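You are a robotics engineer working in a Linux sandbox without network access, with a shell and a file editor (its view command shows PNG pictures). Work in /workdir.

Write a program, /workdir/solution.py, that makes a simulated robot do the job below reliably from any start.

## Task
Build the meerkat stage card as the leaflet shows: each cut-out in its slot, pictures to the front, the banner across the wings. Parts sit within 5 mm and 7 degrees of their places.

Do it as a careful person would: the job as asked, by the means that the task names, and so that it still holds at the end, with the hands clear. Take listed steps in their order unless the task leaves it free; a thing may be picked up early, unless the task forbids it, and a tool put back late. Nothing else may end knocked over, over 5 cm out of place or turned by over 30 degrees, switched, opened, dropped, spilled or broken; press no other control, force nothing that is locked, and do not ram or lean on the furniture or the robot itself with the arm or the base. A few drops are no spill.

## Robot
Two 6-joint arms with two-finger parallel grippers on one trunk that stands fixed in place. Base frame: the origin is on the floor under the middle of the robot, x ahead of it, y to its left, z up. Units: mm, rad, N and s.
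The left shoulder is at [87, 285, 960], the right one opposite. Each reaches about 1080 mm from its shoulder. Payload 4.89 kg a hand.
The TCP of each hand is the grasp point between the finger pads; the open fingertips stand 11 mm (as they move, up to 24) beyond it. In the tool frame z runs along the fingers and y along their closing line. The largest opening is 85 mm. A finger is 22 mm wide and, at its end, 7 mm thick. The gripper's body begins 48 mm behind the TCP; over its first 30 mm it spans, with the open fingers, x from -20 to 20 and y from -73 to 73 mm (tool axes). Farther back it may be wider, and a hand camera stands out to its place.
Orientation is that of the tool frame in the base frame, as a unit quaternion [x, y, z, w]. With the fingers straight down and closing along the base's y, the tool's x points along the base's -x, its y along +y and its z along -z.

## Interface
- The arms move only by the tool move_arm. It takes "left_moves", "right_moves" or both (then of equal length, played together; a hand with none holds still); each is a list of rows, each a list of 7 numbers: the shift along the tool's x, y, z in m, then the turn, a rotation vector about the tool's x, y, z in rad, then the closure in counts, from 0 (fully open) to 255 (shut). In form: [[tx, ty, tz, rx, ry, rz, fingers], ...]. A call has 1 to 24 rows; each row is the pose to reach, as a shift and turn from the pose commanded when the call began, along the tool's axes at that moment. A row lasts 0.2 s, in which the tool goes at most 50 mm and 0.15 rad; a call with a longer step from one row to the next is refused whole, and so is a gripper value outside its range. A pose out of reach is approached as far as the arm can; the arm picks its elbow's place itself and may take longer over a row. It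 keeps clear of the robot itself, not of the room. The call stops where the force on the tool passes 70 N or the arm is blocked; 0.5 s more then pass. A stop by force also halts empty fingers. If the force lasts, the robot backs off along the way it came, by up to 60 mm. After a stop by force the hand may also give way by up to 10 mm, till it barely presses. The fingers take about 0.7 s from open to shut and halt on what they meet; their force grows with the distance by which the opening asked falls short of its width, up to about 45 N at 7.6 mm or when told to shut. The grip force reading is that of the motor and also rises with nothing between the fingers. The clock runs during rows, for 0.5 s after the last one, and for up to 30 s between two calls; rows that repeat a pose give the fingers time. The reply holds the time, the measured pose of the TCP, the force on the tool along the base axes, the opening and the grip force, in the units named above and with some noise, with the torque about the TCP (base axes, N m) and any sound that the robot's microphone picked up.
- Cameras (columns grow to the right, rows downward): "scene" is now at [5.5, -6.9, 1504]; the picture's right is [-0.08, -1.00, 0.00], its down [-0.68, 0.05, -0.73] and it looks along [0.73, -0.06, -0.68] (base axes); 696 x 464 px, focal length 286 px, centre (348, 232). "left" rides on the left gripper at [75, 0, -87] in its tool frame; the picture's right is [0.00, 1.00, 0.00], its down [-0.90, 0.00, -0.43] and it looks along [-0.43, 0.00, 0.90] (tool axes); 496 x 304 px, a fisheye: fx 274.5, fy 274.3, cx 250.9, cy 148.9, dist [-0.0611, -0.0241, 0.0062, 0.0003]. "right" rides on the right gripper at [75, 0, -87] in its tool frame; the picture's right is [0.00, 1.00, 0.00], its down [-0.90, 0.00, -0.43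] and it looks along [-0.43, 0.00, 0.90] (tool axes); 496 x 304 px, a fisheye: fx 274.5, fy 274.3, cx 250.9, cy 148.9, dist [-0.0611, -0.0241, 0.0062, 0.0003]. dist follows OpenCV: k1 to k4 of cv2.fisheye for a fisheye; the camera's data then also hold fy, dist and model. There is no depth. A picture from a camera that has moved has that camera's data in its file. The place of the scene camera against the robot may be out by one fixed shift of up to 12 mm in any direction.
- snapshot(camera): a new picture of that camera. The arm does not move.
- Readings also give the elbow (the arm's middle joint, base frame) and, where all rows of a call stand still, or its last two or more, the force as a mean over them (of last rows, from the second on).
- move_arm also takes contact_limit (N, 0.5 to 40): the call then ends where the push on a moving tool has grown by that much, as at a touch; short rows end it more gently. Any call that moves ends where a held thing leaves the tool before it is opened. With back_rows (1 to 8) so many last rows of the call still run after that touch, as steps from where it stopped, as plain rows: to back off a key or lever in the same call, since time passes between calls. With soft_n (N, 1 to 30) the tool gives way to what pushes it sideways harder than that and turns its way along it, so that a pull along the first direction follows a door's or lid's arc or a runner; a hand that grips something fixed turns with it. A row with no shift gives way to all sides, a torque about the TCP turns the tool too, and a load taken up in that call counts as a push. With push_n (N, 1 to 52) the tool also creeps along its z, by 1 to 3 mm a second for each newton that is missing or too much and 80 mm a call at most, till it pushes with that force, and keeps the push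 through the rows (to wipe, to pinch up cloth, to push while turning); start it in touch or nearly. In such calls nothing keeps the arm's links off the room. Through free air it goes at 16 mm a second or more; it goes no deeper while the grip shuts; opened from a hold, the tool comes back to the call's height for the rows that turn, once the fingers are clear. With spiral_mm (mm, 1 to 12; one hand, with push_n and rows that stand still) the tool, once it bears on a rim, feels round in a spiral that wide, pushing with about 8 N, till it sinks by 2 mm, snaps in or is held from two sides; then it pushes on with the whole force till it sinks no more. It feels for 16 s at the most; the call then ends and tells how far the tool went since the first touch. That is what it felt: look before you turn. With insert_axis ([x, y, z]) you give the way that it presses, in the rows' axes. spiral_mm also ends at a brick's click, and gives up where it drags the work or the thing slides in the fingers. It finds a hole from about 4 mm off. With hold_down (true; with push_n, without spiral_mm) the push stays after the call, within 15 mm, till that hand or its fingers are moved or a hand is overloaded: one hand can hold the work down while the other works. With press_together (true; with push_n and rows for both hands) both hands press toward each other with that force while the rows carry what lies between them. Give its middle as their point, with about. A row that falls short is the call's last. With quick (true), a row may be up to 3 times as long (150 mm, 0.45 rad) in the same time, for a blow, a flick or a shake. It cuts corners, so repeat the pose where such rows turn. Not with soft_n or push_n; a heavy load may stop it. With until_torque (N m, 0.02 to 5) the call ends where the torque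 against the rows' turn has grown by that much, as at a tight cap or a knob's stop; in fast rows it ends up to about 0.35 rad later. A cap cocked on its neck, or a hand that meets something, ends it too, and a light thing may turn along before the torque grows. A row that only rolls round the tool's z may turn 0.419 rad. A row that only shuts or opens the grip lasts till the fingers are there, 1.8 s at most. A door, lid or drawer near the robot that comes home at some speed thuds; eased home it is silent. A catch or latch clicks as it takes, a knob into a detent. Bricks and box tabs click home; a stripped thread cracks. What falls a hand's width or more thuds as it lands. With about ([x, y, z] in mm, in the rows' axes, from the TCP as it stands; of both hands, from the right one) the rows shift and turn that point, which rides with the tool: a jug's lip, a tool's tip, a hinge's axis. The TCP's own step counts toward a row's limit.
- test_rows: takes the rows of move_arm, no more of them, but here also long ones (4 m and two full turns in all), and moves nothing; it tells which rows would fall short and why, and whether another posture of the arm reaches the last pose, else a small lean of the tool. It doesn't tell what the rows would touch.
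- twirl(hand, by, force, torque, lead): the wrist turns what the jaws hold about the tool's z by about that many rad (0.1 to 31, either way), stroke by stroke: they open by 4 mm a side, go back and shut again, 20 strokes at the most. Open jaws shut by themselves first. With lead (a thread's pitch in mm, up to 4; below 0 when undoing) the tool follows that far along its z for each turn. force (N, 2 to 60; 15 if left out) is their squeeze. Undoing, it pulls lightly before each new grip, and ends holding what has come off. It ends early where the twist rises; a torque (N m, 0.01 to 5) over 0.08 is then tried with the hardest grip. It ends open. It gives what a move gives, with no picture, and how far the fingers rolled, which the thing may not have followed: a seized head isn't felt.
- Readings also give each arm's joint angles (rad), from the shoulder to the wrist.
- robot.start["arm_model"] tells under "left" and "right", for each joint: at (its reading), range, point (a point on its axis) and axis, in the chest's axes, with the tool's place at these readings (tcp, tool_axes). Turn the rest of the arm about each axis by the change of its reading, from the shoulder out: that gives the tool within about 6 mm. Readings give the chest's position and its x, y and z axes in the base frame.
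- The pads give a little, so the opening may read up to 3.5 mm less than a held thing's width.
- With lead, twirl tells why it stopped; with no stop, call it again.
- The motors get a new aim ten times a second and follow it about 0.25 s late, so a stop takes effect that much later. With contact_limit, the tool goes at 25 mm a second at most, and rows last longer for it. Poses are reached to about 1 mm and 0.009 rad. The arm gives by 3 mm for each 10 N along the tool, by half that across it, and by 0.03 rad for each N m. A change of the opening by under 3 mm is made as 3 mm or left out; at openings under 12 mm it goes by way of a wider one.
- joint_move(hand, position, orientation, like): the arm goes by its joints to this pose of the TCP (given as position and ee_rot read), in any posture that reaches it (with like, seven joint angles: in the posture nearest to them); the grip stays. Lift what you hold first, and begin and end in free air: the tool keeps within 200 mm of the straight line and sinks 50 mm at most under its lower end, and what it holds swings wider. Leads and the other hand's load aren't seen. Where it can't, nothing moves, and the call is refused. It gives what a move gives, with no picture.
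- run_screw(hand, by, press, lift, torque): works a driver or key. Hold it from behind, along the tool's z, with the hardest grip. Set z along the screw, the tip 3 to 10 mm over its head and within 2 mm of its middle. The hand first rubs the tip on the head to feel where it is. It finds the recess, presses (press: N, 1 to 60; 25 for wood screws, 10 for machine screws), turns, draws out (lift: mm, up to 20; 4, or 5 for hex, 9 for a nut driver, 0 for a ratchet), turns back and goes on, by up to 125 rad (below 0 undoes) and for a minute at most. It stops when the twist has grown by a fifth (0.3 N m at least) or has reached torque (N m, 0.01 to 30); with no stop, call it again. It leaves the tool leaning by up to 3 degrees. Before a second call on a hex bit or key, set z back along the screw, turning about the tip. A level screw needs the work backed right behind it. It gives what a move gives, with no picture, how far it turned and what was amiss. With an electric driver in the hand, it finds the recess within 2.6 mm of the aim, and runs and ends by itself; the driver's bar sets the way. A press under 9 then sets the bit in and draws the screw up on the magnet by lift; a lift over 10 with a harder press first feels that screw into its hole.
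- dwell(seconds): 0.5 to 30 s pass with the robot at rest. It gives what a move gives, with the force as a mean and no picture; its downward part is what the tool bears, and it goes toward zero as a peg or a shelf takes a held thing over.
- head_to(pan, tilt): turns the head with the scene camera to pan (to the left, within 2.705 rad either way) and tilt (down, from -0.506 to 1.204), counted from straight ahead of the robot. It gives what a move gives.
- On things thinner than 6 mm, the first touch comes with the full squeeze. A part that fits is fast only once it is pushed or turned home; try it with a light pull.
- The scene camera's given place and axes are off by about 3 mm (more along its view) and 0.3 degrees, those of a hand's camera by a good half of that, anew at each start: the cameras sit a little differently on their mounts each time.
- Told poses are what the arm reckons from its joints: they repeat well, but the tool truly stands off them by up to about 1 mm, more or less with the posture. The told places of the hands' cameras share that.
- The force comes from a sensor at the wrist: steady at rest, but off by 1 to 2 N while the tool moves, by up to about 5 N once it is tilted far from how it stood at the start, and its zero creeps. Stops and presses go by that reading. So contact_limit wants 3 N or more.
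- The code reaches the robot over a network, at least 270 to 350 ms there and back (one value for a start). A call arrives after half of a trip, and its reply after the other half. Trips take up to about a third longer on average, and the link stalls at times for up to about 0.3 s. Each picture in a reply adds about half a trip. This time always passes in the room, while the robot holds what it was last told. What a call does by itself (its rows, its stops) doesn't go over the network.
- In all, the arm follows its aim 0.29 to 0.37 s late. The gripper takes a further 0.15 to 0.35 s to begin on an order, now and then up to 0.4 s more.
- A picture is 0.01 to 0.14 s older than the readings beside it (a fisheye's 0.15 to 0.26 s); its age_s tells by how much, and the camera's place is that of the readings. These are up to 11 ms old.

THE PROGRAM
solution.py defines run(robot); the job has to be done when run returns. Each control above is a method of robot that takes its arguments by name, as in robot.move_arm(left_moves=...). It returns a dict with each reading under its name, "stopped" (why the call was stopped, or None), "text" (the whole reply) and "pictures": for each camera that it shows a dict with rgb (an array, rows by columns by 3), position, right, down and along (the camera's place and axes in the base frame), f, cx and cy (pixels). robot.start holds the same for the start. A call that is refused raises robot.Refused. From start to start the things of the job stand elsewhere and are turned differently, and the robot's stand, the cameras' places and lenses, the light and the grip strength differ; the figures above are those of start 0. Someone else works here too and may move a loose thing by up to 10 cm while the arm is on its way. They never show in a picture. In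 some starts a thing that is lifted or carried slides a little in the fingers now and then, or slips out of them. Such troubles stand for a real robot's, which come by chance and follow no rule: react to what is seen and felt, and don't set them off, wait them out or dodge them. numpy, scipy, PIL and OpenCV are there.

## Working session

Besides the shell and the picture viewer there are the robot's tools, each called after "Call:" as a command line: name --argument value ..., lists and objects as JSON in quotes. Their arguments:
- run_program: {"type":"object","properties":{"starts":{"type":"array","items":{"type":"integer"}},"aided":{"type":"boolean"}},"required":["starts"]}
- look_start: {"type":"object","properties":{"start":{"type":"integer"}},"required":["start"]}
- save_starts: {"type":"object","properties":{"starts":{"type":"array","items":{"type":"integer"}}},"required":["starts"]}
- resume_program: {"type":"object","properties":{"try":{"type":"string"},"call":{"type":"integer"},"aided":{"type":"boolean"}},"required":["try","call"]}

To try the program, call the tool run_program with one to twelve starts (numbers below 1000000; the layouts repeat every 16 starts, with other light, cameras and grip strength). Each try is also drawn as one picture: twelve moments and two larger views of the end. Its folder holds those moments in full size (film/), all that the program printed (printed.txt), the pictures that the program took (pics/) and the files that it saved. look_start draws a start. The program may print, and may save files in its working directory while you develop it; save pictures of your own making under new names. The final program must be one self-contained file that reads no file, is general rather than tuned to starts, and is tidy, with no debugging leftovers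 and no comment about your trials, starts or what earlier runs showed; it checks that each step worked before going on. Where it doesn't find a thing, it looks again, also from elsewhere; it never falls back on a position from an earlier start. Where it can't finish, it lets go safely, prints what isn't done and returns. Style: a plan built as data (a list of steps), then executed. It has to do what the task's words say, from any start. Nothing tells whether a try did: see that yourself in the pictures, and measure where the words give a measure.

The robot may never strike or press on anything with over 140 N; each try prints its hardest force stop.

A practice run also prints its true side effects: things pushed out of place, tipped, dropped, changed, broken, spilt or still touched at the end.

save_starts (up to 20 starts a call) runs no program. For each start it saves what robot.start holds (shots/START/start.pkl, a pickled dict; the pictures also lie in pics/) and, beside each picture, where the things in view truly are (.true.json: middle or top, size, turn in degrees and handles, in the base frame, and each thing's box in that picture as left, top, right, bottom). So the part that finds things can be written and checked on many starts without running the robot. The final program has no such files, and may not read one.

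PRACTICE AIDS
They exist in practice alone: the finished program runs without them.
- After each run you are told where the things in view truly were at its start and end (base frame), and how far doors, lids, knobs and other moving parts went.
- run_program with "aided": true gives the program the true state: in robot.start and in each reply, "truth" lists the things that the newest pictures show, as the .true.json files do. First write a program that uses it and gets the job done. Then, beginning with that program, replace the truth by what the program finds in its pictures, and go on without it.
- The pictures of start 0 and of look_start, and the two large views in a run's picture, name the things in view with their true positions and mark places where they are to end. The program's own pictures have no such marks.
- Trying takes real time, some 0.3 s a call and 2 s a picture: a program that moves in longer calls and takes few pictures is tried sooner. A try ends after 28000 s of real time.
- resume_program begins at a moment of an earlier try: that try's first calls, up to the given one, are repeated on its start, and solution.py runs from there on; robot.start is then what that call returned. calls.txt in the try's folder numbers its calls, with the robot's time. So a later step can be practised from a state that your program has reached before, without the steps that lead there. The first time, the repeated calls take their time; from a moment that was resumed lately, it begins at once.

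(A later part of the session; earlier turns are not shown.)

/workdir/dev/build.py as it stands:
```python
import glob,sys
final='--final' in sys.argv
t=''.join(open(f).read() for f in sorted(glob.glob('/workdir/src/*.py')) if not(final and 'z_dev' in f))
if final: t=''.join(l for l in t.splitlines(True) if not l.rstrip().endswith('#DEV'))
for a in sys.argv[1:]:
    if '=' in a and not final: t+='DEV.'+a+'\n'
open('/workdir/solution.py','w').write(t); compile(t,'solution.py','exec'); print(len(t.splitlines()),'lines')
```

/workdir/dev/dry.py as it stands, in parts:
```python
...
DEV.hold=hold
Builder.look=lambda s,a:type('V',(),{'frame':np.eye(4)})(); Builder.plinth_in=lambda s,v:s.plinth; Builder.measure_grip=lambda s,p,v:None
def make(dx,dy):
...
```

```bash
cd /workdir && cat src/f_job.py
```

```text
# ------------------------------------------------------------ finding things

PLINTH_SPREAD = (5, 5, 1, 3, 3, 20)
IN_PLANE_SPREAD = (5, 5, 0.3, 0, 0, 50)
FREE_SPREAD = (3, 3, 3, 80, 80, 80)
ROUND_VIEWS = [(0, 42), (-40, 50), (-115, 68), (0, 80), (115, 68), (40, 50)]       # heading, elevation
SEARCHES = [((0, 0), 0.7), ((-90, 0), 0.65), ((0, 110), 0.6), ((0, -110), 0.55), ((90, 0), 0.5)]    # shift, score


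class Finder(Stage):
    """Learns from pictures where things are."""

    def find_boards(self):
        """Finds the plinth and the racks with the head's camera."""
        for arm in self.arms:
            self.park(arm)
        for pan, tilt in ((0, 0.75), (0.35, 0.75), (-0.35, 0.75), (0, 1.0), (0, 0.5)):
            self.robot.head_to(pan=pan, tilt=tilt)
            self.robot.dwell(seconds=0.5)
            views = [View(self.robot.snapshot(camera="scene")["pictures"]["scene"], white=PLINTH_TINT)]
            ahead = shift(angle=-np.pi / 2)
            sweep = Sweep(views, ahead, (-550, 350), (550, 1250), 5, np.arange(560, 941, 20))
            guess = sweep.best(BARE_PLINTH, degrees(40, 5))
            plinth, _ = fit(views, BARE_PLINTH, guess.frame, (10, 10, 20, 0, 0, 50), (3, 2, 1.5))
            sweep = Sweep(views, plinth.frame, (-700, -400), (700, 400), 4)
            racks = [sweep.best(pattern, degrees(40, 2.5)) for pattern in RACKS]
            DEV.say("boards", plinth.score, plinth.frame[:3, 3], [(r.score, r.frame[:3, 3]) for r in racks])  #DEV
            if plinth.score > 0.6 and min(rack.score for rack in racks) > 0.45:
                self.plinth, self.level = plinth.frame, plinth.frame[2, 3]
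                self.racks = [rack.frame for rack in racks]
                return
        raise Trouble("the plinth and the racks are not in sight")

    def tour(self, arm, poses, headroom=HEADROOM):
        """Views from those of the poses that the hand can get to."""
        self.park(self.other(arm))
        views = []
        for tool in poses:
            lowest = clearance(tool, hand_boxes(WIDE), NOTHING, self.level + headroom)
            with suppress(NoWay):
                self.travel(arm, arm.within_reach(lifted(tool, max(0, -lowest))))
                arm.set_opening(WIDE)
                views.append(self.look(arm))
        if len(views) < 3:
            raise NoWay(f"the {arm.side} hand can't get enough views")
        return views

    def nearest_arm(self, point):
        return min(self.arms, key=lambda arm: np.linalg.norm(arm.base - point))

    def calibrate(self, arm):
        """Learns how the hand's camera sits on its mount, from views of the plinth."""
        stations = ((0, 20, 0, 45), (0, 0, 0, 65), (0, -20, -90, 65), (50, -20, -60, 42),
                    (60, -60, -90, 85), (0, -30, 90, 65), (90, -40, 30, 60))
        views = self.tour(arm, [
            looking_at(apply(self.plinth, (u * -arm.outward, v, 0)), heading * arm.outward, elevation, 270)
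            for u, v, heading, elevation in stations])
        guess = search_near(views[:2], BARE_PLINTH, self.plinth, 40, degrees(6, 1), 2, np.arange(-30, 31, 3))
        plinth, _ = fit(views, PLINTH, guess.frame, (5, 5, 5, 0, 0, 20), (6, 4))
        plinth, mount = fit(views, PLINTH, plinth.frame, (5, 5, 5, 1, 1, 20), (4, 3, 2, 1.5), (1.5, 1.5, 2, 3, 3, 3))
        DEV.say("calibration", arm.side, guess.score, plinth.score, DEV.diff(levelled(self.plinth), plinth.frame), plinth.frame[:3, 3], DEV.diff(np.eye(4), mount))  #DEV
        if plinth.score < 0.6:
            self.find_boards()
            raise Trouble(f"the {arm.side} camera doesn't show the plinth where it was expected")
        if arm is self.arms[0]:
            self.plinth, self.level = levelled(plinth.frame), plinth.frame[2, 3]
            self.racks = [levelled(rack, self.level) for rack in self.racks]
        else:
            arm.offset = self.plinth[:3, 3] - plinth.frame[:3, 3]
            arm.tool = pose(arm.offset) @ arm.tool
        top = views[1].pixels(apply(plinth.frame, flat(PLINTH.inner)))
        arm.mount, arm.white = mount, tint_of(np.median(views[1].colours(top[None])[0], 0))

    # Cut-outs in the racks

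    def scan_rack(self, index, step_back):
        """Pictures a rack from the front and the sides, and draws the views onto its upright planes."""
        rack, (width, depth) = self.racks[index], RACK_SIZES[index]
        views = self.tour(self.nearest_arm(rack[:3, 3]), [
            looking_at(apply(rack, (0, 70 - depth / 2 - step_back, 30)), heading, elevation, 300)
            for heading, elevation in ((-25, 40), (0, 33), (25, 40), (0, 50))])
        guess = search_near(views, RACKS[index], rack, 30, degrees(4, 1), 2.5)
        rack = self.racks[index] = fit(views, RACKS[index], guess.frame, (5, 5, 0, 0, 0, 20))[0].frame
        return views, Sweep(views, rack @ upright(0, 0), (-width / 2 - 16, -6), (width / 2 + 16, 128), 2,
                            np.arange(5 - depth / 2, depth / 2 - 5, 2.5))

    def find_in_racks(self, step_back):
        scans = [self.scan_rack(index, step_back) for index in range(len(self.racks))]
        for (_, sweep), part in product(scans, self.parts):
            if part.home is not None:
                sweep.forget(part.card.standing, part.home)
        for part in (part for part in self.parts if part.home is None):
            pattern = part.card.standing
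            guess, views, sweep = max(((sweep.best(pattern, rows=(0, 0)), views, sweep) for views, sweep in scans),
                                      key=lambda entry: entry[0].score)
            match, _ = fit(views, pattern, guess.frame, (3, 0.4, 3, 3, 3, 2), (3, 2, 1.5))
            DEV.say("found", part.name, guess.score, match.score, match.frame[:3, 3])  #DEV
            if guess.score > 0.45 and match.score > 0.55:
                part.home = part.frame = match.frame
                sweep.forget(pattern, part.home)

    def find_parts(self):
        """Finds the cut-outs in the racks, and gives like ones the nearer of their places."""
        for step_back in (0, -60, 50):
            self.find_in_racks(step_back)
            missing = [part.name for part in self.parts if part.home is None]
            if not missing:
                break
        else:
            raise Trouble(f"not found in the racks: {', '.join(missing)}")
        for a, b in zip(self.parts, self.parts[1:]):
            if a.name == b.name and (a.home - b.home)[:3, 3] @ (self.goal(a) - self.goal(b))[:3, 3] < 0:
                a.home, b.home = a.frame, b.frame = b.home, a.home

    # The plinth and the card at hand

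    def plinth_in(self, views, window=25):
        """The plinth's frame as the views have it; the plinth is loose and may have shifted."""
        guess, cards = levelled(self.plinth, self.level), self.cloud()
        pattern = plinth_pattern([entry for entry, part in zip(LEAFLET, self.parts) if not part.set_up])
        match, _ = fit(views, pattern, guess, PLINTH_SPREAD, (5, 3, 1.5), blockers=cards)
        DEV.say("plinth", match.score, DEV.diff(guess, match.frame))  #DEV
        DEV.keep(f"{DEV.calls:03}_plinth", (views, [p.set_up for p in self.parts], guess, match.frame, cards))  #DEV
        if match.score < 0.55:
            guess = search_near(views, BARE_PLINTH, guess, window, degrees(window / 4, 1.25), 2, tint_weight=0.3).frame
            other, _ = fit(views, pattern, guess, PLINTH_SPREAD, blockers=apply(guess @ inverse(self.plinth), cards))
            match = max(match, other, key=lambda match: match.score)
            DEV.say("plinth again", other.score, DEV.diff(self.plinth, other.frame))  #DEV
        self.plinth_lost = match.score < 0.45
        if self.plinth_lost:
            raise Trouble("the plinth is not where it was")
        return match.frame

    def rise_from(self, point, height):
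        for arm in self.arms:
            if np.linalg.norm(arm.tool[:3, 3] - point) < 250:
                with suppress(NoWay):
                    self.travel(arm, arm.within_reach(lifted(arm.tool, height)))

    def find_plinth_again(self):
        if self.plinth_lost:
            self.rise_from(self.plinth[:3, 3], 100)
            arm = next(arm for arm in self.arms if not arm.part)
            views = self.tour(arm, [looking_at(self.plinth[:3, 3], *angles, 380) for angles in ROUND_VIEWS])
            self.plinth = self.plinth_in(views, 140)

    def look_at_plinth(self, arm):
        """A view whose camera is placed by the plinth that it shows."""
        view = self.look(arm)
        view.frame = self.plinth @ inverse(self.plinth_in([view])) @ view.frame
        return view

    def card_in(self, views, part, pattern, frame, spread=IN_PLANE_SPREAD, window=14):
        """Where the views have the card, which is about in the plane of this frame and within window of it."""
        guess = search_near(views, pattern, frame, window, degrees(window + 2, 2), 1.0)
        others = self.cloud([part])
        match, _ = fit(views, pattern, guess.frame, spread, (3, 2, 1.5), blockers=others)
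        if np.mean([right_side(view, part.card, match.frame, others) for view in views]) < -0.5:
            match.score = 0.0
        DEV.say("card", part.name, guess.score, match.score, DEV.diff(frame, match.frame))  #DEV
        DEV.keep(f"{DEV.calls:03}_{part.name}", (views, part.name, frame, match.frame, self.plinth, self.cloud([part])))  #DEV
        return match

    def measure_grip(self, part, view):
        """Learns how the card sits in the fingers, and tells whether that is about as it was thought."""
        card, hold, frame = part.card, part.hold, self.where(part)

        def measure(guess, window):
            spread = FREE_SPREAD if hold.by_edges else IN_PLANE_SPREAD
            return self.card_in([view], part, card.side_toward(view.frame, guess), guess, spread, window)

        match = measure(frame, 14)
        if match.score < 0.6:
            guesses = card.half_turns(frame) if part.fallen else [frame]
            match = max([match] + [measure(guess, 50) for guess in guesses], key=lambda match: match.score)
        moved = inverse(frame) @ match.frame
        if not hold.by_edges:
            moved[2, 3] = 0
        grip = inverse(moved) @ hold.grip
        if match.score < 0.55 or np.linalg.norm(card.cells - apply(grip, (0, 0, 14))[:2], axis=1).min() > 15:
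            raise Trouble(f"the {part.name} can't be made out in the fingers")
        hold.grip = grip
        return np.linalg.norm(moved[:3, 3]) < 8 and np.linalg.norm(turn_of(moved)) < 0.15

    def in_place(self, part, frame):
        error = inverse(self.goal(part)) @ frame
        return np.linalg.norm(error[:2, 3]) < 4 and abs(turn_of(error)[2]) < np.radians(5)

    # A cut-out that has been lost

    def look_round(self, card, spot, swing=0, span=250):
        spot, span = np.append(spot[:2], self.level), span + 0.4 * card.size
        poses = [looking_at(spot, heading + swing, elevation, span) for heading, elevation in ROUND_VIEWS]
        return self.tour(self.nearest_arm(spot), poses, max(HEADROOM, 0.85 * card.size))

    def find_in_slots(self, part, views):
        """Tells whether the part has dropped into its slot in the rack or in the plinth."""
        for frame in (part.home, self.goal(part)):
            frontal = [view for view in views if part.card.shows_face(view.frame, frame, 80)
                       and view.shows(view.pixels(apply(frame, part.card.middle)), 30)]
            if len(frontal) > 1:
                match = self.card_in(frontal, part, part.card.standing, frame)
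                if match.score > 0.65 and distance(match.frame, frame) < 8:
                    part.frame, part.set_up, part.fallen = match.frame, self.in_place(part, match.frame), False
                    return True
        return False

    def fit_fallen(self, card, views, guess):
        """Fits the card's outline; one that lies all but flat on a board or the table is laid quite flat."""
        boards = self.board_points(5)
        blockers = np.vstack([self.cloud(), boards[np.linalg.norm(boards - apply(guess, card.middle), axis=1) < 130]])
        sides = [card.side_toward(view.frame, guess) for view in views]
        match, _ = fit(views, sides, guess, FREE_SPREAD, (3, 2, 1.5), blockers=blockers)
        normal, middle = match.frame[:3, 2] * np.sign(match.frame[2, 2]), apply(match.frame, card.middle)
        lying = np.median(self.ground(apply(match.frame, card.cloud))) + THICKNESS / 2
        if normal[2] > 0.96 and abs(middle[2] - lying) < 5:
            laid = pose((*middle[:2], lying), turn(np.cross(normal, UP)) @ match.frame[:3, :3]) @ pose(-card.middle)
            laid, _ = fit(views, sides, laid, (3, 3, 1, 0, 0, 80), (3, 2, 1.5), blockers=blockers)
            if laid.score > match.score - 0.1:
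                return Match(lifted(laid.frame, lying - laid.frame[2, 3]), laid.score)
        return match

    def scenery(self, spot):
        rims = [apply(frame, flat(edge_points(rectangle(*size), 6)[0], height))
                for height in (-BOARD_HEIGHT, 0) for frame, size in self.boards()]
        slots = [apply(part.home, lattice(part.card.shape.tab or part.card.size, 4)) for part in self.parts]
        table = flat(edge_points(rectangle(500, 500, *spot), 10)[0], self.level - BOARD_HEIGHT)
        return Scenery(np.vstack([self.cloud(), apply(self.plinth, flat(PLINTH.points)), *rims, *slots]),
                       self.board_points(5), [table, *rims], self.ground)

    def likeliest(self, card, views, spot, radius, guesses=()):
        """The frame of the card, lying in any way near the spot, that best explains what is new in the views."""
        low = np.append(spot - radius - card.size / 2, self.level - BOARD_HEIGHT - 6)
        high = np.append(spot + radius + card.size / 2, self.level + max(min(card.size, 125), 0.7 * card.size) + 25)
        space, others = Space(views, card, low, high, self.scenery(spot)), self.cloud()

        def judged(guess):
            match = self.fit_fallen(card, views, guess)
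            return Match(match.frame, space.support_of(match.frame) + min(match.score / 2, 2 * match.score - 0.75))

        def merit(match):
            return match.score + 0.4 * np.mean([right_side(view, card, match.frame, others) for view in views])

        best = max(map(judged, [*guesses, *space.guesses()[:14]]), key=lambda match: match.score)
        best = max(map(judged, card.half_turns(best.frame)), key=merit)
        DEV.say("!! guess", space.support_of(best.frame), 2 * (best.score - space.support_of(best.frame)), apply(best.frame, card.middle), best.frame[2, :3])  #DEV
        return best

    def find(self, part):
        """Looks for a lost part: where it was last known, then all round, ever less choosy."""
        if part.hold or part.frame is not None:
            return
        self.rise_from(part.lost_at, 50)
        matches = []
        for way, enough in SEARCHES:
            spot = part.lost_at[:2] + way
            views = self.look_round(part.card, spot)
            DEV.keep(f"{DEV.calls:03}_search", (views, part.name, spot, self.plinth, self.racks, [(p.name, self.where(p), p.set_up, p.home) for p in self.parts], DEV.truth))  #DEV
            if self.find_in_slots(part, views):
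                return
            guess = self.likeliest(part.card, views, spot, 75)
            if guess.score > 0.4:
                spot = apply(guess.frame, part.card.middle)[:2]
                views += self.look_round(part.card, spot, 12, 210)
                matches.append(self.likeliest(part.card, views, spot, 35, [guess.frame]))
                DEV.say("!! true", DEV.true(part.name))  #DEV
                DEV.keep(f"{DEV.calls:03}_second", (views, part.name, spot, self.plinth, self.racks, [(p.name, self.where(p), p.set_up, p.home) for p in self.parts], DEV.truth))  #DEV
            if any(match.score > enough for match in matches):
                part.frame, part.fallen = max(matches, key=lambda match: match.score).frame, True
                return
        raise Trouble(f"the {part.name} is nowhere to be seen")


# -------------------------------------------------------- handling a cut-out

SLOT_STEPS = [1] * 2 + [-1] * 5 + [1] * 7 + [-1] * 9
WING_OFFSETS = [2.5, -2.5, 4, -4]


class Builder(Finder):
    """Moves the cut-outs."""

    def watch(self, part, frame):
        """Brings the free hand's camera before the card."""
        self.watcher = self.other(part.hold.arm)
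        self.watcher.set_opening(WIDE)
        part.hold.vantages.append(self.watch_pose(self.watcher, part, frame))
        self.travel(self.watcher, part.hold.vantages[-1])

    def sink_beside(self, hold):
        """Lowers the poised fingertips past the card's edges, or onto what it lies on."""
        arm, poised = hold.arm, hold.arm.tool
        arm.go(poised @ shift(n=POISE + 5), stride=1.2, contact_limit=4)
        hold.grip = hold.grip @ inverse(poised) @ arm.tool

    def grasp(self, part, hold, clear):
        """Goes from the pose clear of the card to the grip, and tells whether the fingers shut on it."""
        arm = hold.arm
        arm.set_opening(hold.width + PLAY)
        self.travel(arm, clear)
        if not arm.go(self.where(part) @ hold.grip, stride=5, contact_limit=8):
            if hold.by_edges:
                self.sink_beside(hold)
            with suppress(Trouble):     # a card that springs away stops the call
                arm.set_opening(SHUT)
            if abs(arm.gap - hold.width) < (4.5 if hold.by_edges else 1.5):
                part.take(hold)
                return True
        arm.set_opening(hold.width + PLAY)
        arm.go(clear, stride=8)
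        return False

    def take(self, part):
        """Draws the part from its slot, or picks it up where it has fallen."""
        if part.hold:
            return
        frame = part.frame
        if part.fallen:
            hold = self.rescue_hold(part)
            part.tried.append(frame @ hold.grip)
            clear = frame @ hold.grip @ shift(n=-RUN_UP)
            rise = self.level + 2 * HOVER - apply(frame, part.card.cloud)[:, 2].min()
        else:
            nearest = self.nearest_arm(frame[:3, 3])
            hold = self.best_hold(part, self.all_holds(part.card.grips, [nearest, self.other(nearest)]), [frame])
            clear, rise = lifted(frame @ hold.grip, part.lift), part.lift
        DEV.hold("take", part, hold)  #DEV
        self.park(self.other(hold.arm))
        if not self.grasp(part, hold, clear):
            part.lose(frame)
            raise Trouble(f"the fingers missed the {part.name}")
        hold.arm.go(lifted(hold.arm.tool, max(rise, HOVER)), stride=6)

    def pass_on(self, part):
        """Hands the part over until a hand holds it so that it can be put in its place."""
        for _ in range(7):
            giver = part.hold
            if self.serving(part, [giver], [self.goal(part)]):
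                return
            taker = self.next_hold(part)
            DEV.hold("pass", part, taker)  #DEV
            self.park(taker.arm)
            frame, others = self.meeting(part, giver, taker), self.cloud([part])
            while clearance(frame, part.card.box, others, self.level) < 25:
                frame = lifted(frame, 15)
            self.travel(giver.arm, frame @ giver.grip)
            if not giver.by_edges:
                self.watch(part, self.where(part))
            if (not self.measure_grip(part, self.look(giver.arm if giver.by_edges else self.watcher))
                    or clearance(taker.grip, NARROW_HAND, hand_cloud(giver.grip, giver.arm.gap)) < LEAST_ROOM):
                continue
            if not self.grasp(part, taker, self.where(part) @ taker.grip @ shift(n=-RUN_UP)):
                raise Trouble(f"the {taker.arm.side} hand missed the {part.name}")
            giver.arm.set_opening(giver.width + PLAY)
            giver.arm.go(giver.arm.tool @ shift(n=-RUN_UP), stride=10)
            self.park(giver.arm)
        raise Trouble(f"no hand has a hold with which to place the {part.name}")

    def line_up(self, part):
        """Holds the part over its slot, as both hands' cameras see it."""
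        for attempt in range(4):
            aim = self.goal(part) @ part.hold.grip
            self.travel(part.hold.arm, lifted(aim, part.lift))
            if not attempt:
                self.watch(part, self.goal(part))
            self.plinth = self.plinth_in([self.look(part.hold.arm)])
            if not self.measure_grip(part, self.look_at_plinth(self.watcher)):
                raise Trouble(f"the {part.name} has shifted in the fingers")
            if distance(aim, self.goal(part) @ part.hold.grip) < 4:
                return
        raise Trouble(f"the {part.name} doesn't stay over its slot")

    def lower(self, arm, goal, force):
        """Sinks straight down till it meets this force, and tells the height left over the goal."""
        arm.go(lifted(arm.tool, goal[2, 3] - arm.tool[2, 3] - 1.5), stride=1.2, contact_limit=force)
        DEV.say("  lowered to", arm.tool[2, 3] - goal[2, 3], arm.force[2])  #DEV
        return arm.tool[2, 3] - goal[2, 3]

    def feel_for_slot(self, arm, goal, normal):
        """If the tab lands on the rim, slides it to and fro under a light press; tells the height left."""
        unloaded = arm.force[2]
        height = self.lower(arm, goal, 3)
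        for step in SLOT_STEPS:
            if height < TAB_DEPTH - 3.5:
                break
            arm.nudge(step * normal)
            if arm.force[2] - unloaded < 1.5:
                height = self.lower(arm, goal, 3)
        for force in (4, 6):
            if 2 < height < TAB_DEPTH - 3.5:
                height = self.lower(arm, goal, force)
        return height

    def feel_for_wings(self, arm, goal, along):
        """A wing may lean out of its notch's reach: tries the banner a little to either side."""
        height = self.lower(arm, goal, 3)
        for offset in WING_OFFSETS:
            if height < 2:
                break
            arm.go(pose(offset * along) @ lifted(goal, height + 2), stride=2)
            height = self.lower(arm, goal, 5)
        if height < 2 and distance(arm.tool, goal) > 2:
            arm.go(lifted(goal, height), stride=1.5)
        return height

    def insert(self, part):
        arm, card = part.hold.arm, self.goal(part)
        goal = card @ part.hold.grip
        arm.go(lifted(goal, part.depth + 3), stride=5)
        if part.card.shape.tab:
            height = self.feel_for_slot(arm, goal, card[:3, 2])
        else:
            height = self.feel_for_wings(arm, goal, card[:3, 0])
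        if height > 3:
            arm.go(lifted(arm.tool, part.lift - height), stride=5)
            raise Trouble(f"the {part.name} doesn't go into its slot")
        part.leave(card)
        arm.set_opening(NARROW)
        arm.go(lifted(arm.tool, part.lift), stride=8)

    def confirm(self, part):
        """Checks in a picture that the part stands in its place."""
        pattern = part.card.standing if part.card.shape.tab else part.card.whole
        match = self.card_in([self.look_at_plinth(self.watcher)], part, pattern, self.goal(part))
        if match.score < 0.4 or not self.in_place(part, match.frame):
            part.lose(self.goal(part))
            raise Trouble(f"the {part.name} doesn't stand in its place")
        part.set_up = True

    def put_down(self, part):
        """Lowers a held part onto the table before the plinth and lets go of it."""
        arm = part.hold.arm
        above = pose(apply(self.plinth, (0, -PLINTH_SIZE[1] / 2 - 50, 0)),
                     turn((0, 0, attitude(arm.tool)[2])) @ FINGERS_DOWN)
        lowest = apply(above @ inverse(part.hold.grip), part.card.cloud)[:, 2].min()
        above = lifted(above, self.level + 50 - lowest)
        self.travel(arm, above)
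        arm.go(lifted(above, -90), stride=4, contact_limit=4)
        part.lose(self.where(part))
        arm.set_opening(min(WIDE, arm.gap + 3 * PLAY))
        arm.go(above, stride=10)

    def withdraw(self):
        for arm in sorted(self.arms, key=lambda arm: arm.tool[0, 3]):
            if not arm.part:
                self.park(arm)

    def recover(self, let_go):
        """After trouble with a part in hand, takes the free hand out of the way."""
        for part in (part for part in self.parts if part.hold):
            with suppress(Trouble):
                self.park(self.other(part.hold.arm))
                if let_go:
                    self.put_down(part)
```

```bash
cd /workdir && cat src/e_stage.py src/d_arm.py
```

```text
# ------------------------------------------------ what is known, and planning

HOVER = 16.0            # a card is drawn clear of a slot, and held over one, by this much
LEAST_ROOM = 2.5        # between the hand and anything else, at a slot
AMPLE_ROOM = 7.0
RUN_UP = 45.0           # the last stretch to a card that is not in a slot is straight along the fingers
HEADROOM = 145.0        # over the boards, for a hand that passes over things not yet found
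TRAVEL_ROOMS = (14.0, 7.0, 3.0)
ARM_GIRTH = 100.0       # the middles of the two arms stay this far apart
NARROW_HAND = hand_boxes(NARROW)


class Stage:
    """Where everything is, and the ways of the hands among it."""

    def __init__(self, robot):
        self.robot = robot
        self.arms = [Arm(robot, "left"), Arm(robot, "right")]
        self.parts = [Part(name, CARDS[name], upright(*place, angle)) for name, place, angle in LEAFLET]
        self.plinth = None
        self.plinth_lost = False
        self.level = -np.inf        # the height of the plinth's and the racks' tops
        self.racks = []
        self.watcher = None         # the arm whose camera looks at the card that the other one holds

    def other(self, arm):
        return self.arms[arm is self.arms[0]]

    def goal(self, part):
        return self.plinth @ part.place

    def where(self, part):
        if part.hold:
            return part.hold.arm.tool @ inverse(part.hold.grip)
        return self.goal(part) if part.set_up else part.frame

    def cloud(self, without=(), hands=()):
        """Points all over the cut-outs and these hands."""
        clouds = [apply(self.where(part), part.card.cloud) for part in self.parts
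                  if part not in without and self.where(part) is not None]
        clouds += [hand_cloud(arm.tool, arm.gap) for arm in hands]
        return np.vstack([NOTHING] + clouds)

    def boards(self):
        return zip([self.plinth, *self.racks], [PLINTH_SIZE, *RACK_SIZES])

    def ground(self, points):
        """The height of the board, the table or the leaflet's top under each point."""
        def over(frame, size):
            return (np.abs(apply(inverse(frame), points)[:, :2]) < np.divide(size, 2)).all(1)

        width, height, behind = BACKDROP
        on_board = np.any([over(*board) for board in self.boards()], 0)
        at_leaflet = over(self.plinth @ shift(0, PLINTH_SIZE[1] / 2 + behind + 200), (width, 400))
        return self.level - BOARD_HEIGHT * ~on_board + height * at_leaflet

    def board_points(self, inset=0.0):
        """Points all over the boards, this far inside them."""
        points = []
        for frame, size in self.boards():
            size = np.subtract(size, 2 * inset)
            rim, _ = edge_points(rectangle(*size), 5)
            points += [apply(frame, group) for group in (lattice(*size) - inset * UP, flat(rim, -7), flat(rim, -13))]
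        return np.vstack(points)

    def surroundings(self, part):
        """Points over everything but the table that a hand may meet near this part."""
        width, height, behind = BACKDROP
        leaflet = self.plinth @ upright(0, PLINTH_SIZE[1] / 2 + behind, height / 2 - BOARD_HEIGHT)
        return np.vstack([self.cloud([part]), self.board_points(), apply(leaflet, lattice(width, height))])

    def look(self, arm):
        picture = self.robot.snapshot(camera=arm.side)["pictures"][arm.side]
        DEV.looked(self, arm, picture)  #DEV
        view = View(picture, arm.mount, arm.white, self.cloud(self.parts, self.arms))
        view.frame = pose(arm.offset) @ view.frame
        return view

    # Ways

    def elbow_room(self, arm, tool, other_tool):
        spines = arm.links.spine(tool), self.other(arm).links.spine(other_tool)
        return np.linalg.norm(spines[0][:, None] - spines[1], axis=2).min() - ARM_GIRTH

    def arm_room(self, arm, tool, cloud):
        """Between the wrist and forearm and the things on the table."""
        spine = arm.links.spine(tool)[-30:]
        return min(spine[:, 2].min() - self.level, np.linalg.norm(spine[:, None] - cloud[::4], axis=2).min()) - 75

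    def route(self, arm, goal):
        """The corners of the shortest free way among those that rise and draw back at either end."""
        cloud = self.cloud([arm.part], [self.other(arm)])
        bodies = [(np.eye(4), hand_boxes(max(arm.opening, arm.gap)))]
        if arm.part:
            bodies.append((inverse(arm.part.hold.grip), arm.part.card.box))

        def room_at(tool):
            return min([clearance(tool @ frame, boxes, cloud, self.level) for frame, boxes in bodies]
                       + [self.elbow_room(arm, tool, self.other(arm).tool)])

        def free(a, b):
            """Near the ends of the way, the room may dwindle to what there is."""
            return np.allclose(a, b) or arm.reach(b) > 1 and all(
                arm.reach(tool) > 1 and room_at(tool) >= min(
                    [wanted] + [room + 0.12 * distance(tool, end) for end, room in ends])
                for tool in line(a, b, 12))

        def exits(tool):
            for out in [lifted(tool, rise) for rise in (30, 70, 130)] + [tool @ shift(n=-50), tool]:
                if free(tool, out):
                    yield [tool, out]
                    for back in (pose((-130, 0, 0)) @ out, pose((-130, 0, 70)) @ out):
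                        if free(out, back):
                            yield [tool, out, back]

        ends = [(arm.tool, min(1.5, room_at(arm.tool) - 1.5)), (goal, 1.5)]
        for wanted in TRAVEL_ROOMS:
            if free(arm.tool, goal):
                return [goal]
            routes = [out + back[::-1] for out, back in product(exits(arm.tool), exits(goal))]
            for corners in sorted(routes, key=lambda route: sum(map(distance, route, route[1:]))):
                if all(map(free, corners, corners[1:])):
                    return [b for a, b in zip(corners, corners[1:]) if not np.allclose(a, b)]
        raise NoWay(f"the {arm.side} hand has no free way")

    def travel(self, arm, goal):
        low = min(arm.tool[2, 3], goal[2, 3]) < self.level + HEADROOM
        arm.go(*self.route(arm, goal), stride=22 if low else 35)

    def park(self, arm):
        if distance(arm.tool, arm.rest) > 20:
            self.travel(arm, arm.rest)

    # Holds

    def working_room(self, part, hold, frames, cloud):
        """The hand's least room as it comes down to the card at each of these frames."""
        if hold.by_edges and frames:
            return 0
        tools = [lifted(frame @ hold.grip, height) for height in np.linspace(0, part.lift, 4) for frame in frames]
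        room = min([AMPLE_ROOM] + [2 + hold.arm.reach(tool) / 5 for tool in tools[::-1][:len(frames)]])
        for tool in tools:
            if room >= LEAST_ROOM:
                room = min(room, clearance(tool, NARROW_HAND, cloud, self.level))
        return room

    def serving(self, part, holds, frames, only_best=False):
        """Those of the holds that work at these frames, with less merit where they are cramped."""
        cloud, found = self.cloud([part]), []
        for hold in holds:
            if only_best and any(other.merit >= hold.merit for other in found):
                break
            room = self.working_room(part, hold, frames, cloud)
            if room >= LEAST_ROOM:
                found.append(Hold(hold.arm, hold.grip, hold.merit - 0.5 * (AMPLE_ROOM - room), hold.width))
        return sorted(found, key=lambda hold: -hold.merit)

    def all_holds(self, grips, arms):
        return [Hold(arm, grip, merit, width) for merit, grip, width in grips for arm in arms]

    def meeting(self, part, giver, taker):
        """The card's frame for a hand-over before the plinth, or None if these holds can't meet."""
        left, right = sorted((giver, taker), key=lambda hold: -hold.arm.outward)
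        a, b = left.grip[:3, 2], right.grip[:3, 2]
        pads = [apply(hold.grip, (0, 0, 14)) for hold in (giver, taker)]
        crowded = np.linalg.norm(pads[0] - pads[1]) < 26 and not giver.by_edges
        if giver.arm is taker.arm or taker.by_edges or crowded or not -0.45 < a @ b < 0.55:
            return None
        axes = Rotation.align_vectors([(0, -1, -1), (0, 1, -1)], [a, b])[0].as_matrix()
        middle = apply(self.plinth, (0, -PLINTH_SIZE[1] / 2 - 30, 125))
        frame = pose(middle - axes @ np.mean(pads, 0), axes)
        backward = frame[0, 2] > 0.5 and not part.fallen
        if backward or min(hold.arm.reach(frame @ hold.grip) for hold in (giver, taker)) < 15:
            return None
        hand = hand_cloud(giver.grip, giver.arm.gap if giver is part.hold else giver.width + PLAY)
        return frame if clearance(taker.grip, NARROW_HAND, hand) > 4.5 else None

    def best_hold(self, part, holds, frames=()):
        """Of the holds that work at these frames, the best that works at the part's place too,
        else the best from which the part can be handed on to such a hold."""
        goal = self.goal(part)
        direct = self.serving(part, holds, [*frames, goal], only_best=True)
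        if direct:
            return direct[0]
        last = self.serving(part, self.all_holds(part.card.grips, self.arms), [goal])
        pairs = product(self.serving(part, holds, frames), last)
        for first, second in sorted(pairs, key=lambda pair: -pair[0].merit - pair[1].merit):
            if self.meeting(part, first, second) is not None:
                return first
        raise NoWay(f"there is no way to bring the {part.name} to its place")

    def next_hold(self, part):
        """The other hand's hold for a hand-over, with at most two more to follow."""
        def takers(giver):
            return [hold for hold in self.all_holds(grips, [self.other(giver.arm)])
                    if self.meeting(part, giver, hold) is not None]

        for grips in (part.card.grips, part.card.grips_all_round):
            with suppress(NoWay):
                return self.best_hold(part, takers(part.hold))
        for hold in takers(part.hold)[:60:5]:
            with suppress(NoWay):
                self.best_hold(part, takers(hold))
                return hold
        raise NoWay(f"the other hand can't take over the {part.name}")

    def rescue_hold(self, part):
        """A hold on a fallen part: with the hand as upright and as free as may be, and not tried before."""
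        cloud = self.surroundings(part)
        near = cloud[np.linalg.norm(cloud - apply(part.frame, part.card.middle), axis=1) < 300]

        def room_for(hold):
            tool, hand = part.frame @ hold.grip, hand_boxes(hold.width + PLAY)
            room = clearance(tool @ shift(n=-RUN_UP), hand, near, self.level) - 2
            for station in (tool, tool @ shift(n=-20), lifted(tool, 25), lifted(tool, 60)):
                if room < 1 or hold.arm.reach(station) < 15:
                    return 0
                room = min(room, clearance(station, hand, near, self.level - BOARD_HEIGHT))
            between = np.array([[0, 0, tip_depth(hold.width) - 22]]), np.array([[10, hold.width / 2 + PLAY / 2, 20]])
            return room * (self.arm_room(hold.arm, tool, cloud) > 0 and clearance(tool, between, near) > 0)

        holds = []
        for merit, grip, width in part.card.grips_all_round:
            tool = part.frame @ grip
            tried = sum(distance(tool, old) < 12 and np.trace(tool[:3, :3].T @ old[:3, :3]) > 2.7 for old in part.tried)
            if tool[2, 2] < -0.25:
                holds += [Hold(arm, grip, merit + 3 * min(-tool[2, 2], 0.85) - 2 * tried, width) for arm in self.arms]
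        rooms = ((hold, room_for(hold)) for hold in sorted(holds, key=lambda hold: -hold.merit))
        holds = list(islice((Hold(hold.arm, hold.grip, hold.merit - 0.4 * max(0, AMPLE_ROOM - room), hold.width)
                             for hold, room in rooms if room >= 1), 80))
        if not holds:
            raise NoWay(f"the fingers can't get at the {part.name} where it lies")
        best = max(holds, key=lambda hold: hold.merit)
        for margin in (0.7, 2):
            with suppress(NoWay):
                return self.best_hold(part, sorted((hold for hold in holds if hold.merit > best.merit - margin),
                                                   key=lambda hold: -hold.merit))
        return best

    def watch_pose(self, arm, part, frame):
        """A free pose from which this hand's camera sees the card's face well; a new one for each try."""
        carrier = self.other(arm)
        stations = [carrier.tool, frame @ part.hold.grip]
        cloud = np.vstack([self.cloud()] + [hand_cloud(tool, NARROW) for tool in stations])
        blockers = self.cloud([part], [self.other(arm)])[::2]
        points = apply(self.where(part), flat(part.card.whole.points[::4], THICKNESS / 2))
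        target = apply(frame, (0, min(25, part.card.high[1] / 2) + part.lift / 2, 0))
        choices = []
        for heading, elevation, span in product(range(-60, 61, 20), (20, 35, 50), (190, 230, 280, 340)):
            tool = looking_at(target, heading, elevation, span)
            sight = (tool @ CAMERA)[:3, 2]
            facing = abs(sight @ frame[:3, 2]) / np.hypot(*sight[:2])
            cost = np.arccos(min(facing, 1)) + span / 250 + abs(elevation - 35) / 60 + heading * arm.outward / 600
            choices.append((cost + sum(distance(tool, old) < 60 for old in part.hold.vantages), tool))
        best, least = None, np.inf
        for cost, tool in sorted(choices, key=lambda choice: choice[0]):
            if (cost < least and arm.reach(tool) > 15
                    and min(self.elbow_room(arm, tool, station) for station in stations) > 16
                    and clearance(tool, hand_boxes(WIDE), cloud, self.level) > 16):
                cost += 2 * hidden((tool @ CAMERA)[:3, 3], points, blockers).mean()
                if cost < least:
                    best, least = tool, cost
        if best is None:
            raise NoWay(f"the {arm.side} hand can't get a look at the {part.name}")
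        return best


# --------------------------------------------------------------------- arms

LATE_ROWS = 4           # a move ends about this many rows after a card has left the fingers


class Trouble(Exception):
    """Something did not go as planned."""


class NoWay(Trouble):
    """A move was not begun, for want of room or reach."""


def distance(a, b):
    return np.linalg.norm(a[:3, 3] - b[:3, 3])


class Arm:
    def __init__(self, robot, side):
        self.robot, self.side = robot, side
        self.outward = 1 if side == "left" else -1
        self.links = Linkage(robot.start, side)
        self.reach, self.base = self.links.reach, self.links.base
        self.rest = pose(self.base + (500, 30 * self.outward, 90), FINGERS_DOWN)
        self.mount = np.eye(4)          # the camera's true pose against its told one
        self.offset = np.zeros(3)       # makes its positions agree with the other arm's
        self.white = PLINTH_TINT        # how this camera sees the plinth's top
        self.opening = WIDE
        self.part = None
        self._read(robot.start)

    def _read(self, reply):
        axes = Rotation.from_quat(reply[f"{self.side}_ee_rot"]).as_matrix()
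        self.tool = pose(reply[f"{self.side}_position"] + self.offset, axes)
        self.force = np.array(reply[f"{self.side}_force"])
        self.gap = reply[f"{self.side}_finger_gap"]

    def play(self, poses, **options):
        """Goes through the poses, one a row.  Tells whether a contact_limit ended it."""
        closure = 255 * (1 - self.opening / WIDE)
        for first in range(0, len(poses), 24):
            batch = poses[first:first + 24]
            steps = [inverse(self.tool) @ goal for goal in batch]
            rows = [np.hstack([step[:3, 3] / 1000, turn_of(step), closure]).tolist() for step in steps]
            try:
                reply = self.robot.move_arm(**{f"{self.side}_moves": rows}, **options)
            except self.robot.Refused as refusal:
                raise Trouble(f"a move of the {self.side} arm was refused: {refusal}") from None
            self._read(reply)
            DEV.moved(self, batch, options, reply)  #DEV
            if self.part and self.gap < THICKNESS / 2:
                part, passed = self.part, poses[:first + 1 + np.argmin([distance(self.tool, goal) for goal in batch])]
                part.lose(passed[-LATE_ROWS:][0] @ inverse(part.hold.grip))
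                raise Trouble(f"the {part.name} slipped out of the fingers")
            if reply["stopped"] and options:
                return True
            if reply["stopped"] or distance(self.tool, batch[-1]) > 8:
                raise Trouble(f"the {self.side} arm did not get through: {reply['stopped'] or 'it fell short'}")
        return False

    def go(self, *goals, stride=35.0, **options):
        """Goes along straight lines, with a short rest at each corner."""
        poses, start = [], self.tool
        for goal in goals:
            poses += line(start, goal, np.clip(distance(start, goal) / 3, min(stride, 4), stride)) + [goal]
            start = goal
        return self.play(poses + [start], **options)

    def nudge(self, way, rows=1):
        self.play([pose(way * (k + 1) / rows) @ self.tool for k in range(rows)] + [pose(way) @ self.tool] * 2)

    def set_opening(self, opening):
        if opening != self.opening:
            self.opening = opening
            self.play([self.tool])

    def within_reach(self, tool):
        """The pose, drawn toward the shoulder as far as is needed."""
        inward = (self.base - tool[:3, 3]) * (1, 1, 0)
        for share in np.arange(0, 0.5, 0.01):
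            if self.reach(pose(share * inward) @ tool) > 20:
                break
        return pose(share * inward) @ tool


@dataclass(eq=False)
class Hold:
    arm: Arm
    grip: np.ndarray        # the tool's pose in the card's frame
    merit: float = 0.0
    width: float = THICKNESS
    vantages: list = field(default_factory=list)     # the poses from which the other hand has looked at it

    @property
    def by_edges(self):
        return self.width > THICKNESS


@dataclass(eq=False)
class Part:
    name: str
    card: Card
    place: np.ndarray           # its frame in the plinth's, once it is set up
    home: np.ndarray = None     # its frame in the rack
    frame: np.ndarray = None    # where it is while it is neither held nor set up, if known
    lost_at: np.ndarray = None  # its middle when it was last known
    hold: Hold = None
    fallen: bool = False
    tried: list = field(default_factory=list)   # the tool poses of tries to pick it up after a fall
    set_up: bool = False

    @property
    def depth(self):
        """How far it goes into its slot; the banner's notches and those of the wings add up."""
        return TAB_DEPTH if self.card.shape.tab else TAB_DEPTH + WING_NOTCH

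    @property
    def lift(self):
        return self.depth + HOVER

    def leave(self, frame):
        if self.hold:
            self.hold.arm.part = None
        self.hold, self.frame = None, frame

    def take(self, hold):
        self.leave(None)
        self.hold, hold.arm.part = hold, self

    def lose(self, frame):
        self.leave(None)
        self.lost_at = apply(frame, self.card.middle)
```

```bash
cd /workdir && sed -i 's/Builder.measure_grip=lambda s,p,v:None/Builder.measure_grip=lambda s,p,v:True/' dev/dry.py && python3 dev/build.py && timeout 500 python3 dev/dry.py "[(0,0),(50,50)]" | cut -c1-1800
```

```text
1833 lines

# 0 0
take sky l 30 [-3 96] -0.2 | take sun l 20 [-2 82] -1.2 | take high dune r -10 [-31  44] -4.6 | take low dune r -40 [15 24] -1.1 | take termite m l 0 [ 1 30] 0.1 | take tree r -10 [-2 64] 0.5 | take trotting  r -40 [12 41] -3.4 | take meerkat p l 0 [-4 14] 0.7 | take standing  l 0 [ 1 54] 0.1 | take boulder l 0 [-6 14] -2.3 | take aloe l -20 [-4 11] -0.3 | take grass l 10 [-4 12] -1.3 | take grass r 0 [1 8] -0.0 | take wing l 0 [  1 100] 0.8 | take wing r 0 [  1 100] 0.8 | take banner r 0 [-3 12] -0.1 | 
time 13.431979417800903 2229

# 50 50
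take sky l 40 [ 1 98] -2.5 | take sun l 30 [ 8 84] -3.1 | take high dune r -40 [ 5 18] -0.6 | pass high dune l 50 [-5 37] -1.0 | (7s) take low dune r -40 [23 22] -1.4 | take termite m l 10 [-2 35] -0.4 | take tree r -30 [ 6 64] -0.3 | take trotting  l -30 [15 38] -4.4 | take meerkat p l 0 [-4 14] 0.7 | take standing  l 0 [ 1 54] 0.1 | take boulder l 0 [-6 14] -2.3 | take aloe l -20 [-4 11] -0.3 | take grass l 10 [-4 12] -1.3 | take grass r 0 [1 8] -0.0 | take wing l 0 [  1 100] 0.8 | take wing r 0 [  1 100] 0.8 | take banner r -10 [-2 12] -0.3 | 
time 18.950350046157837 4563
```

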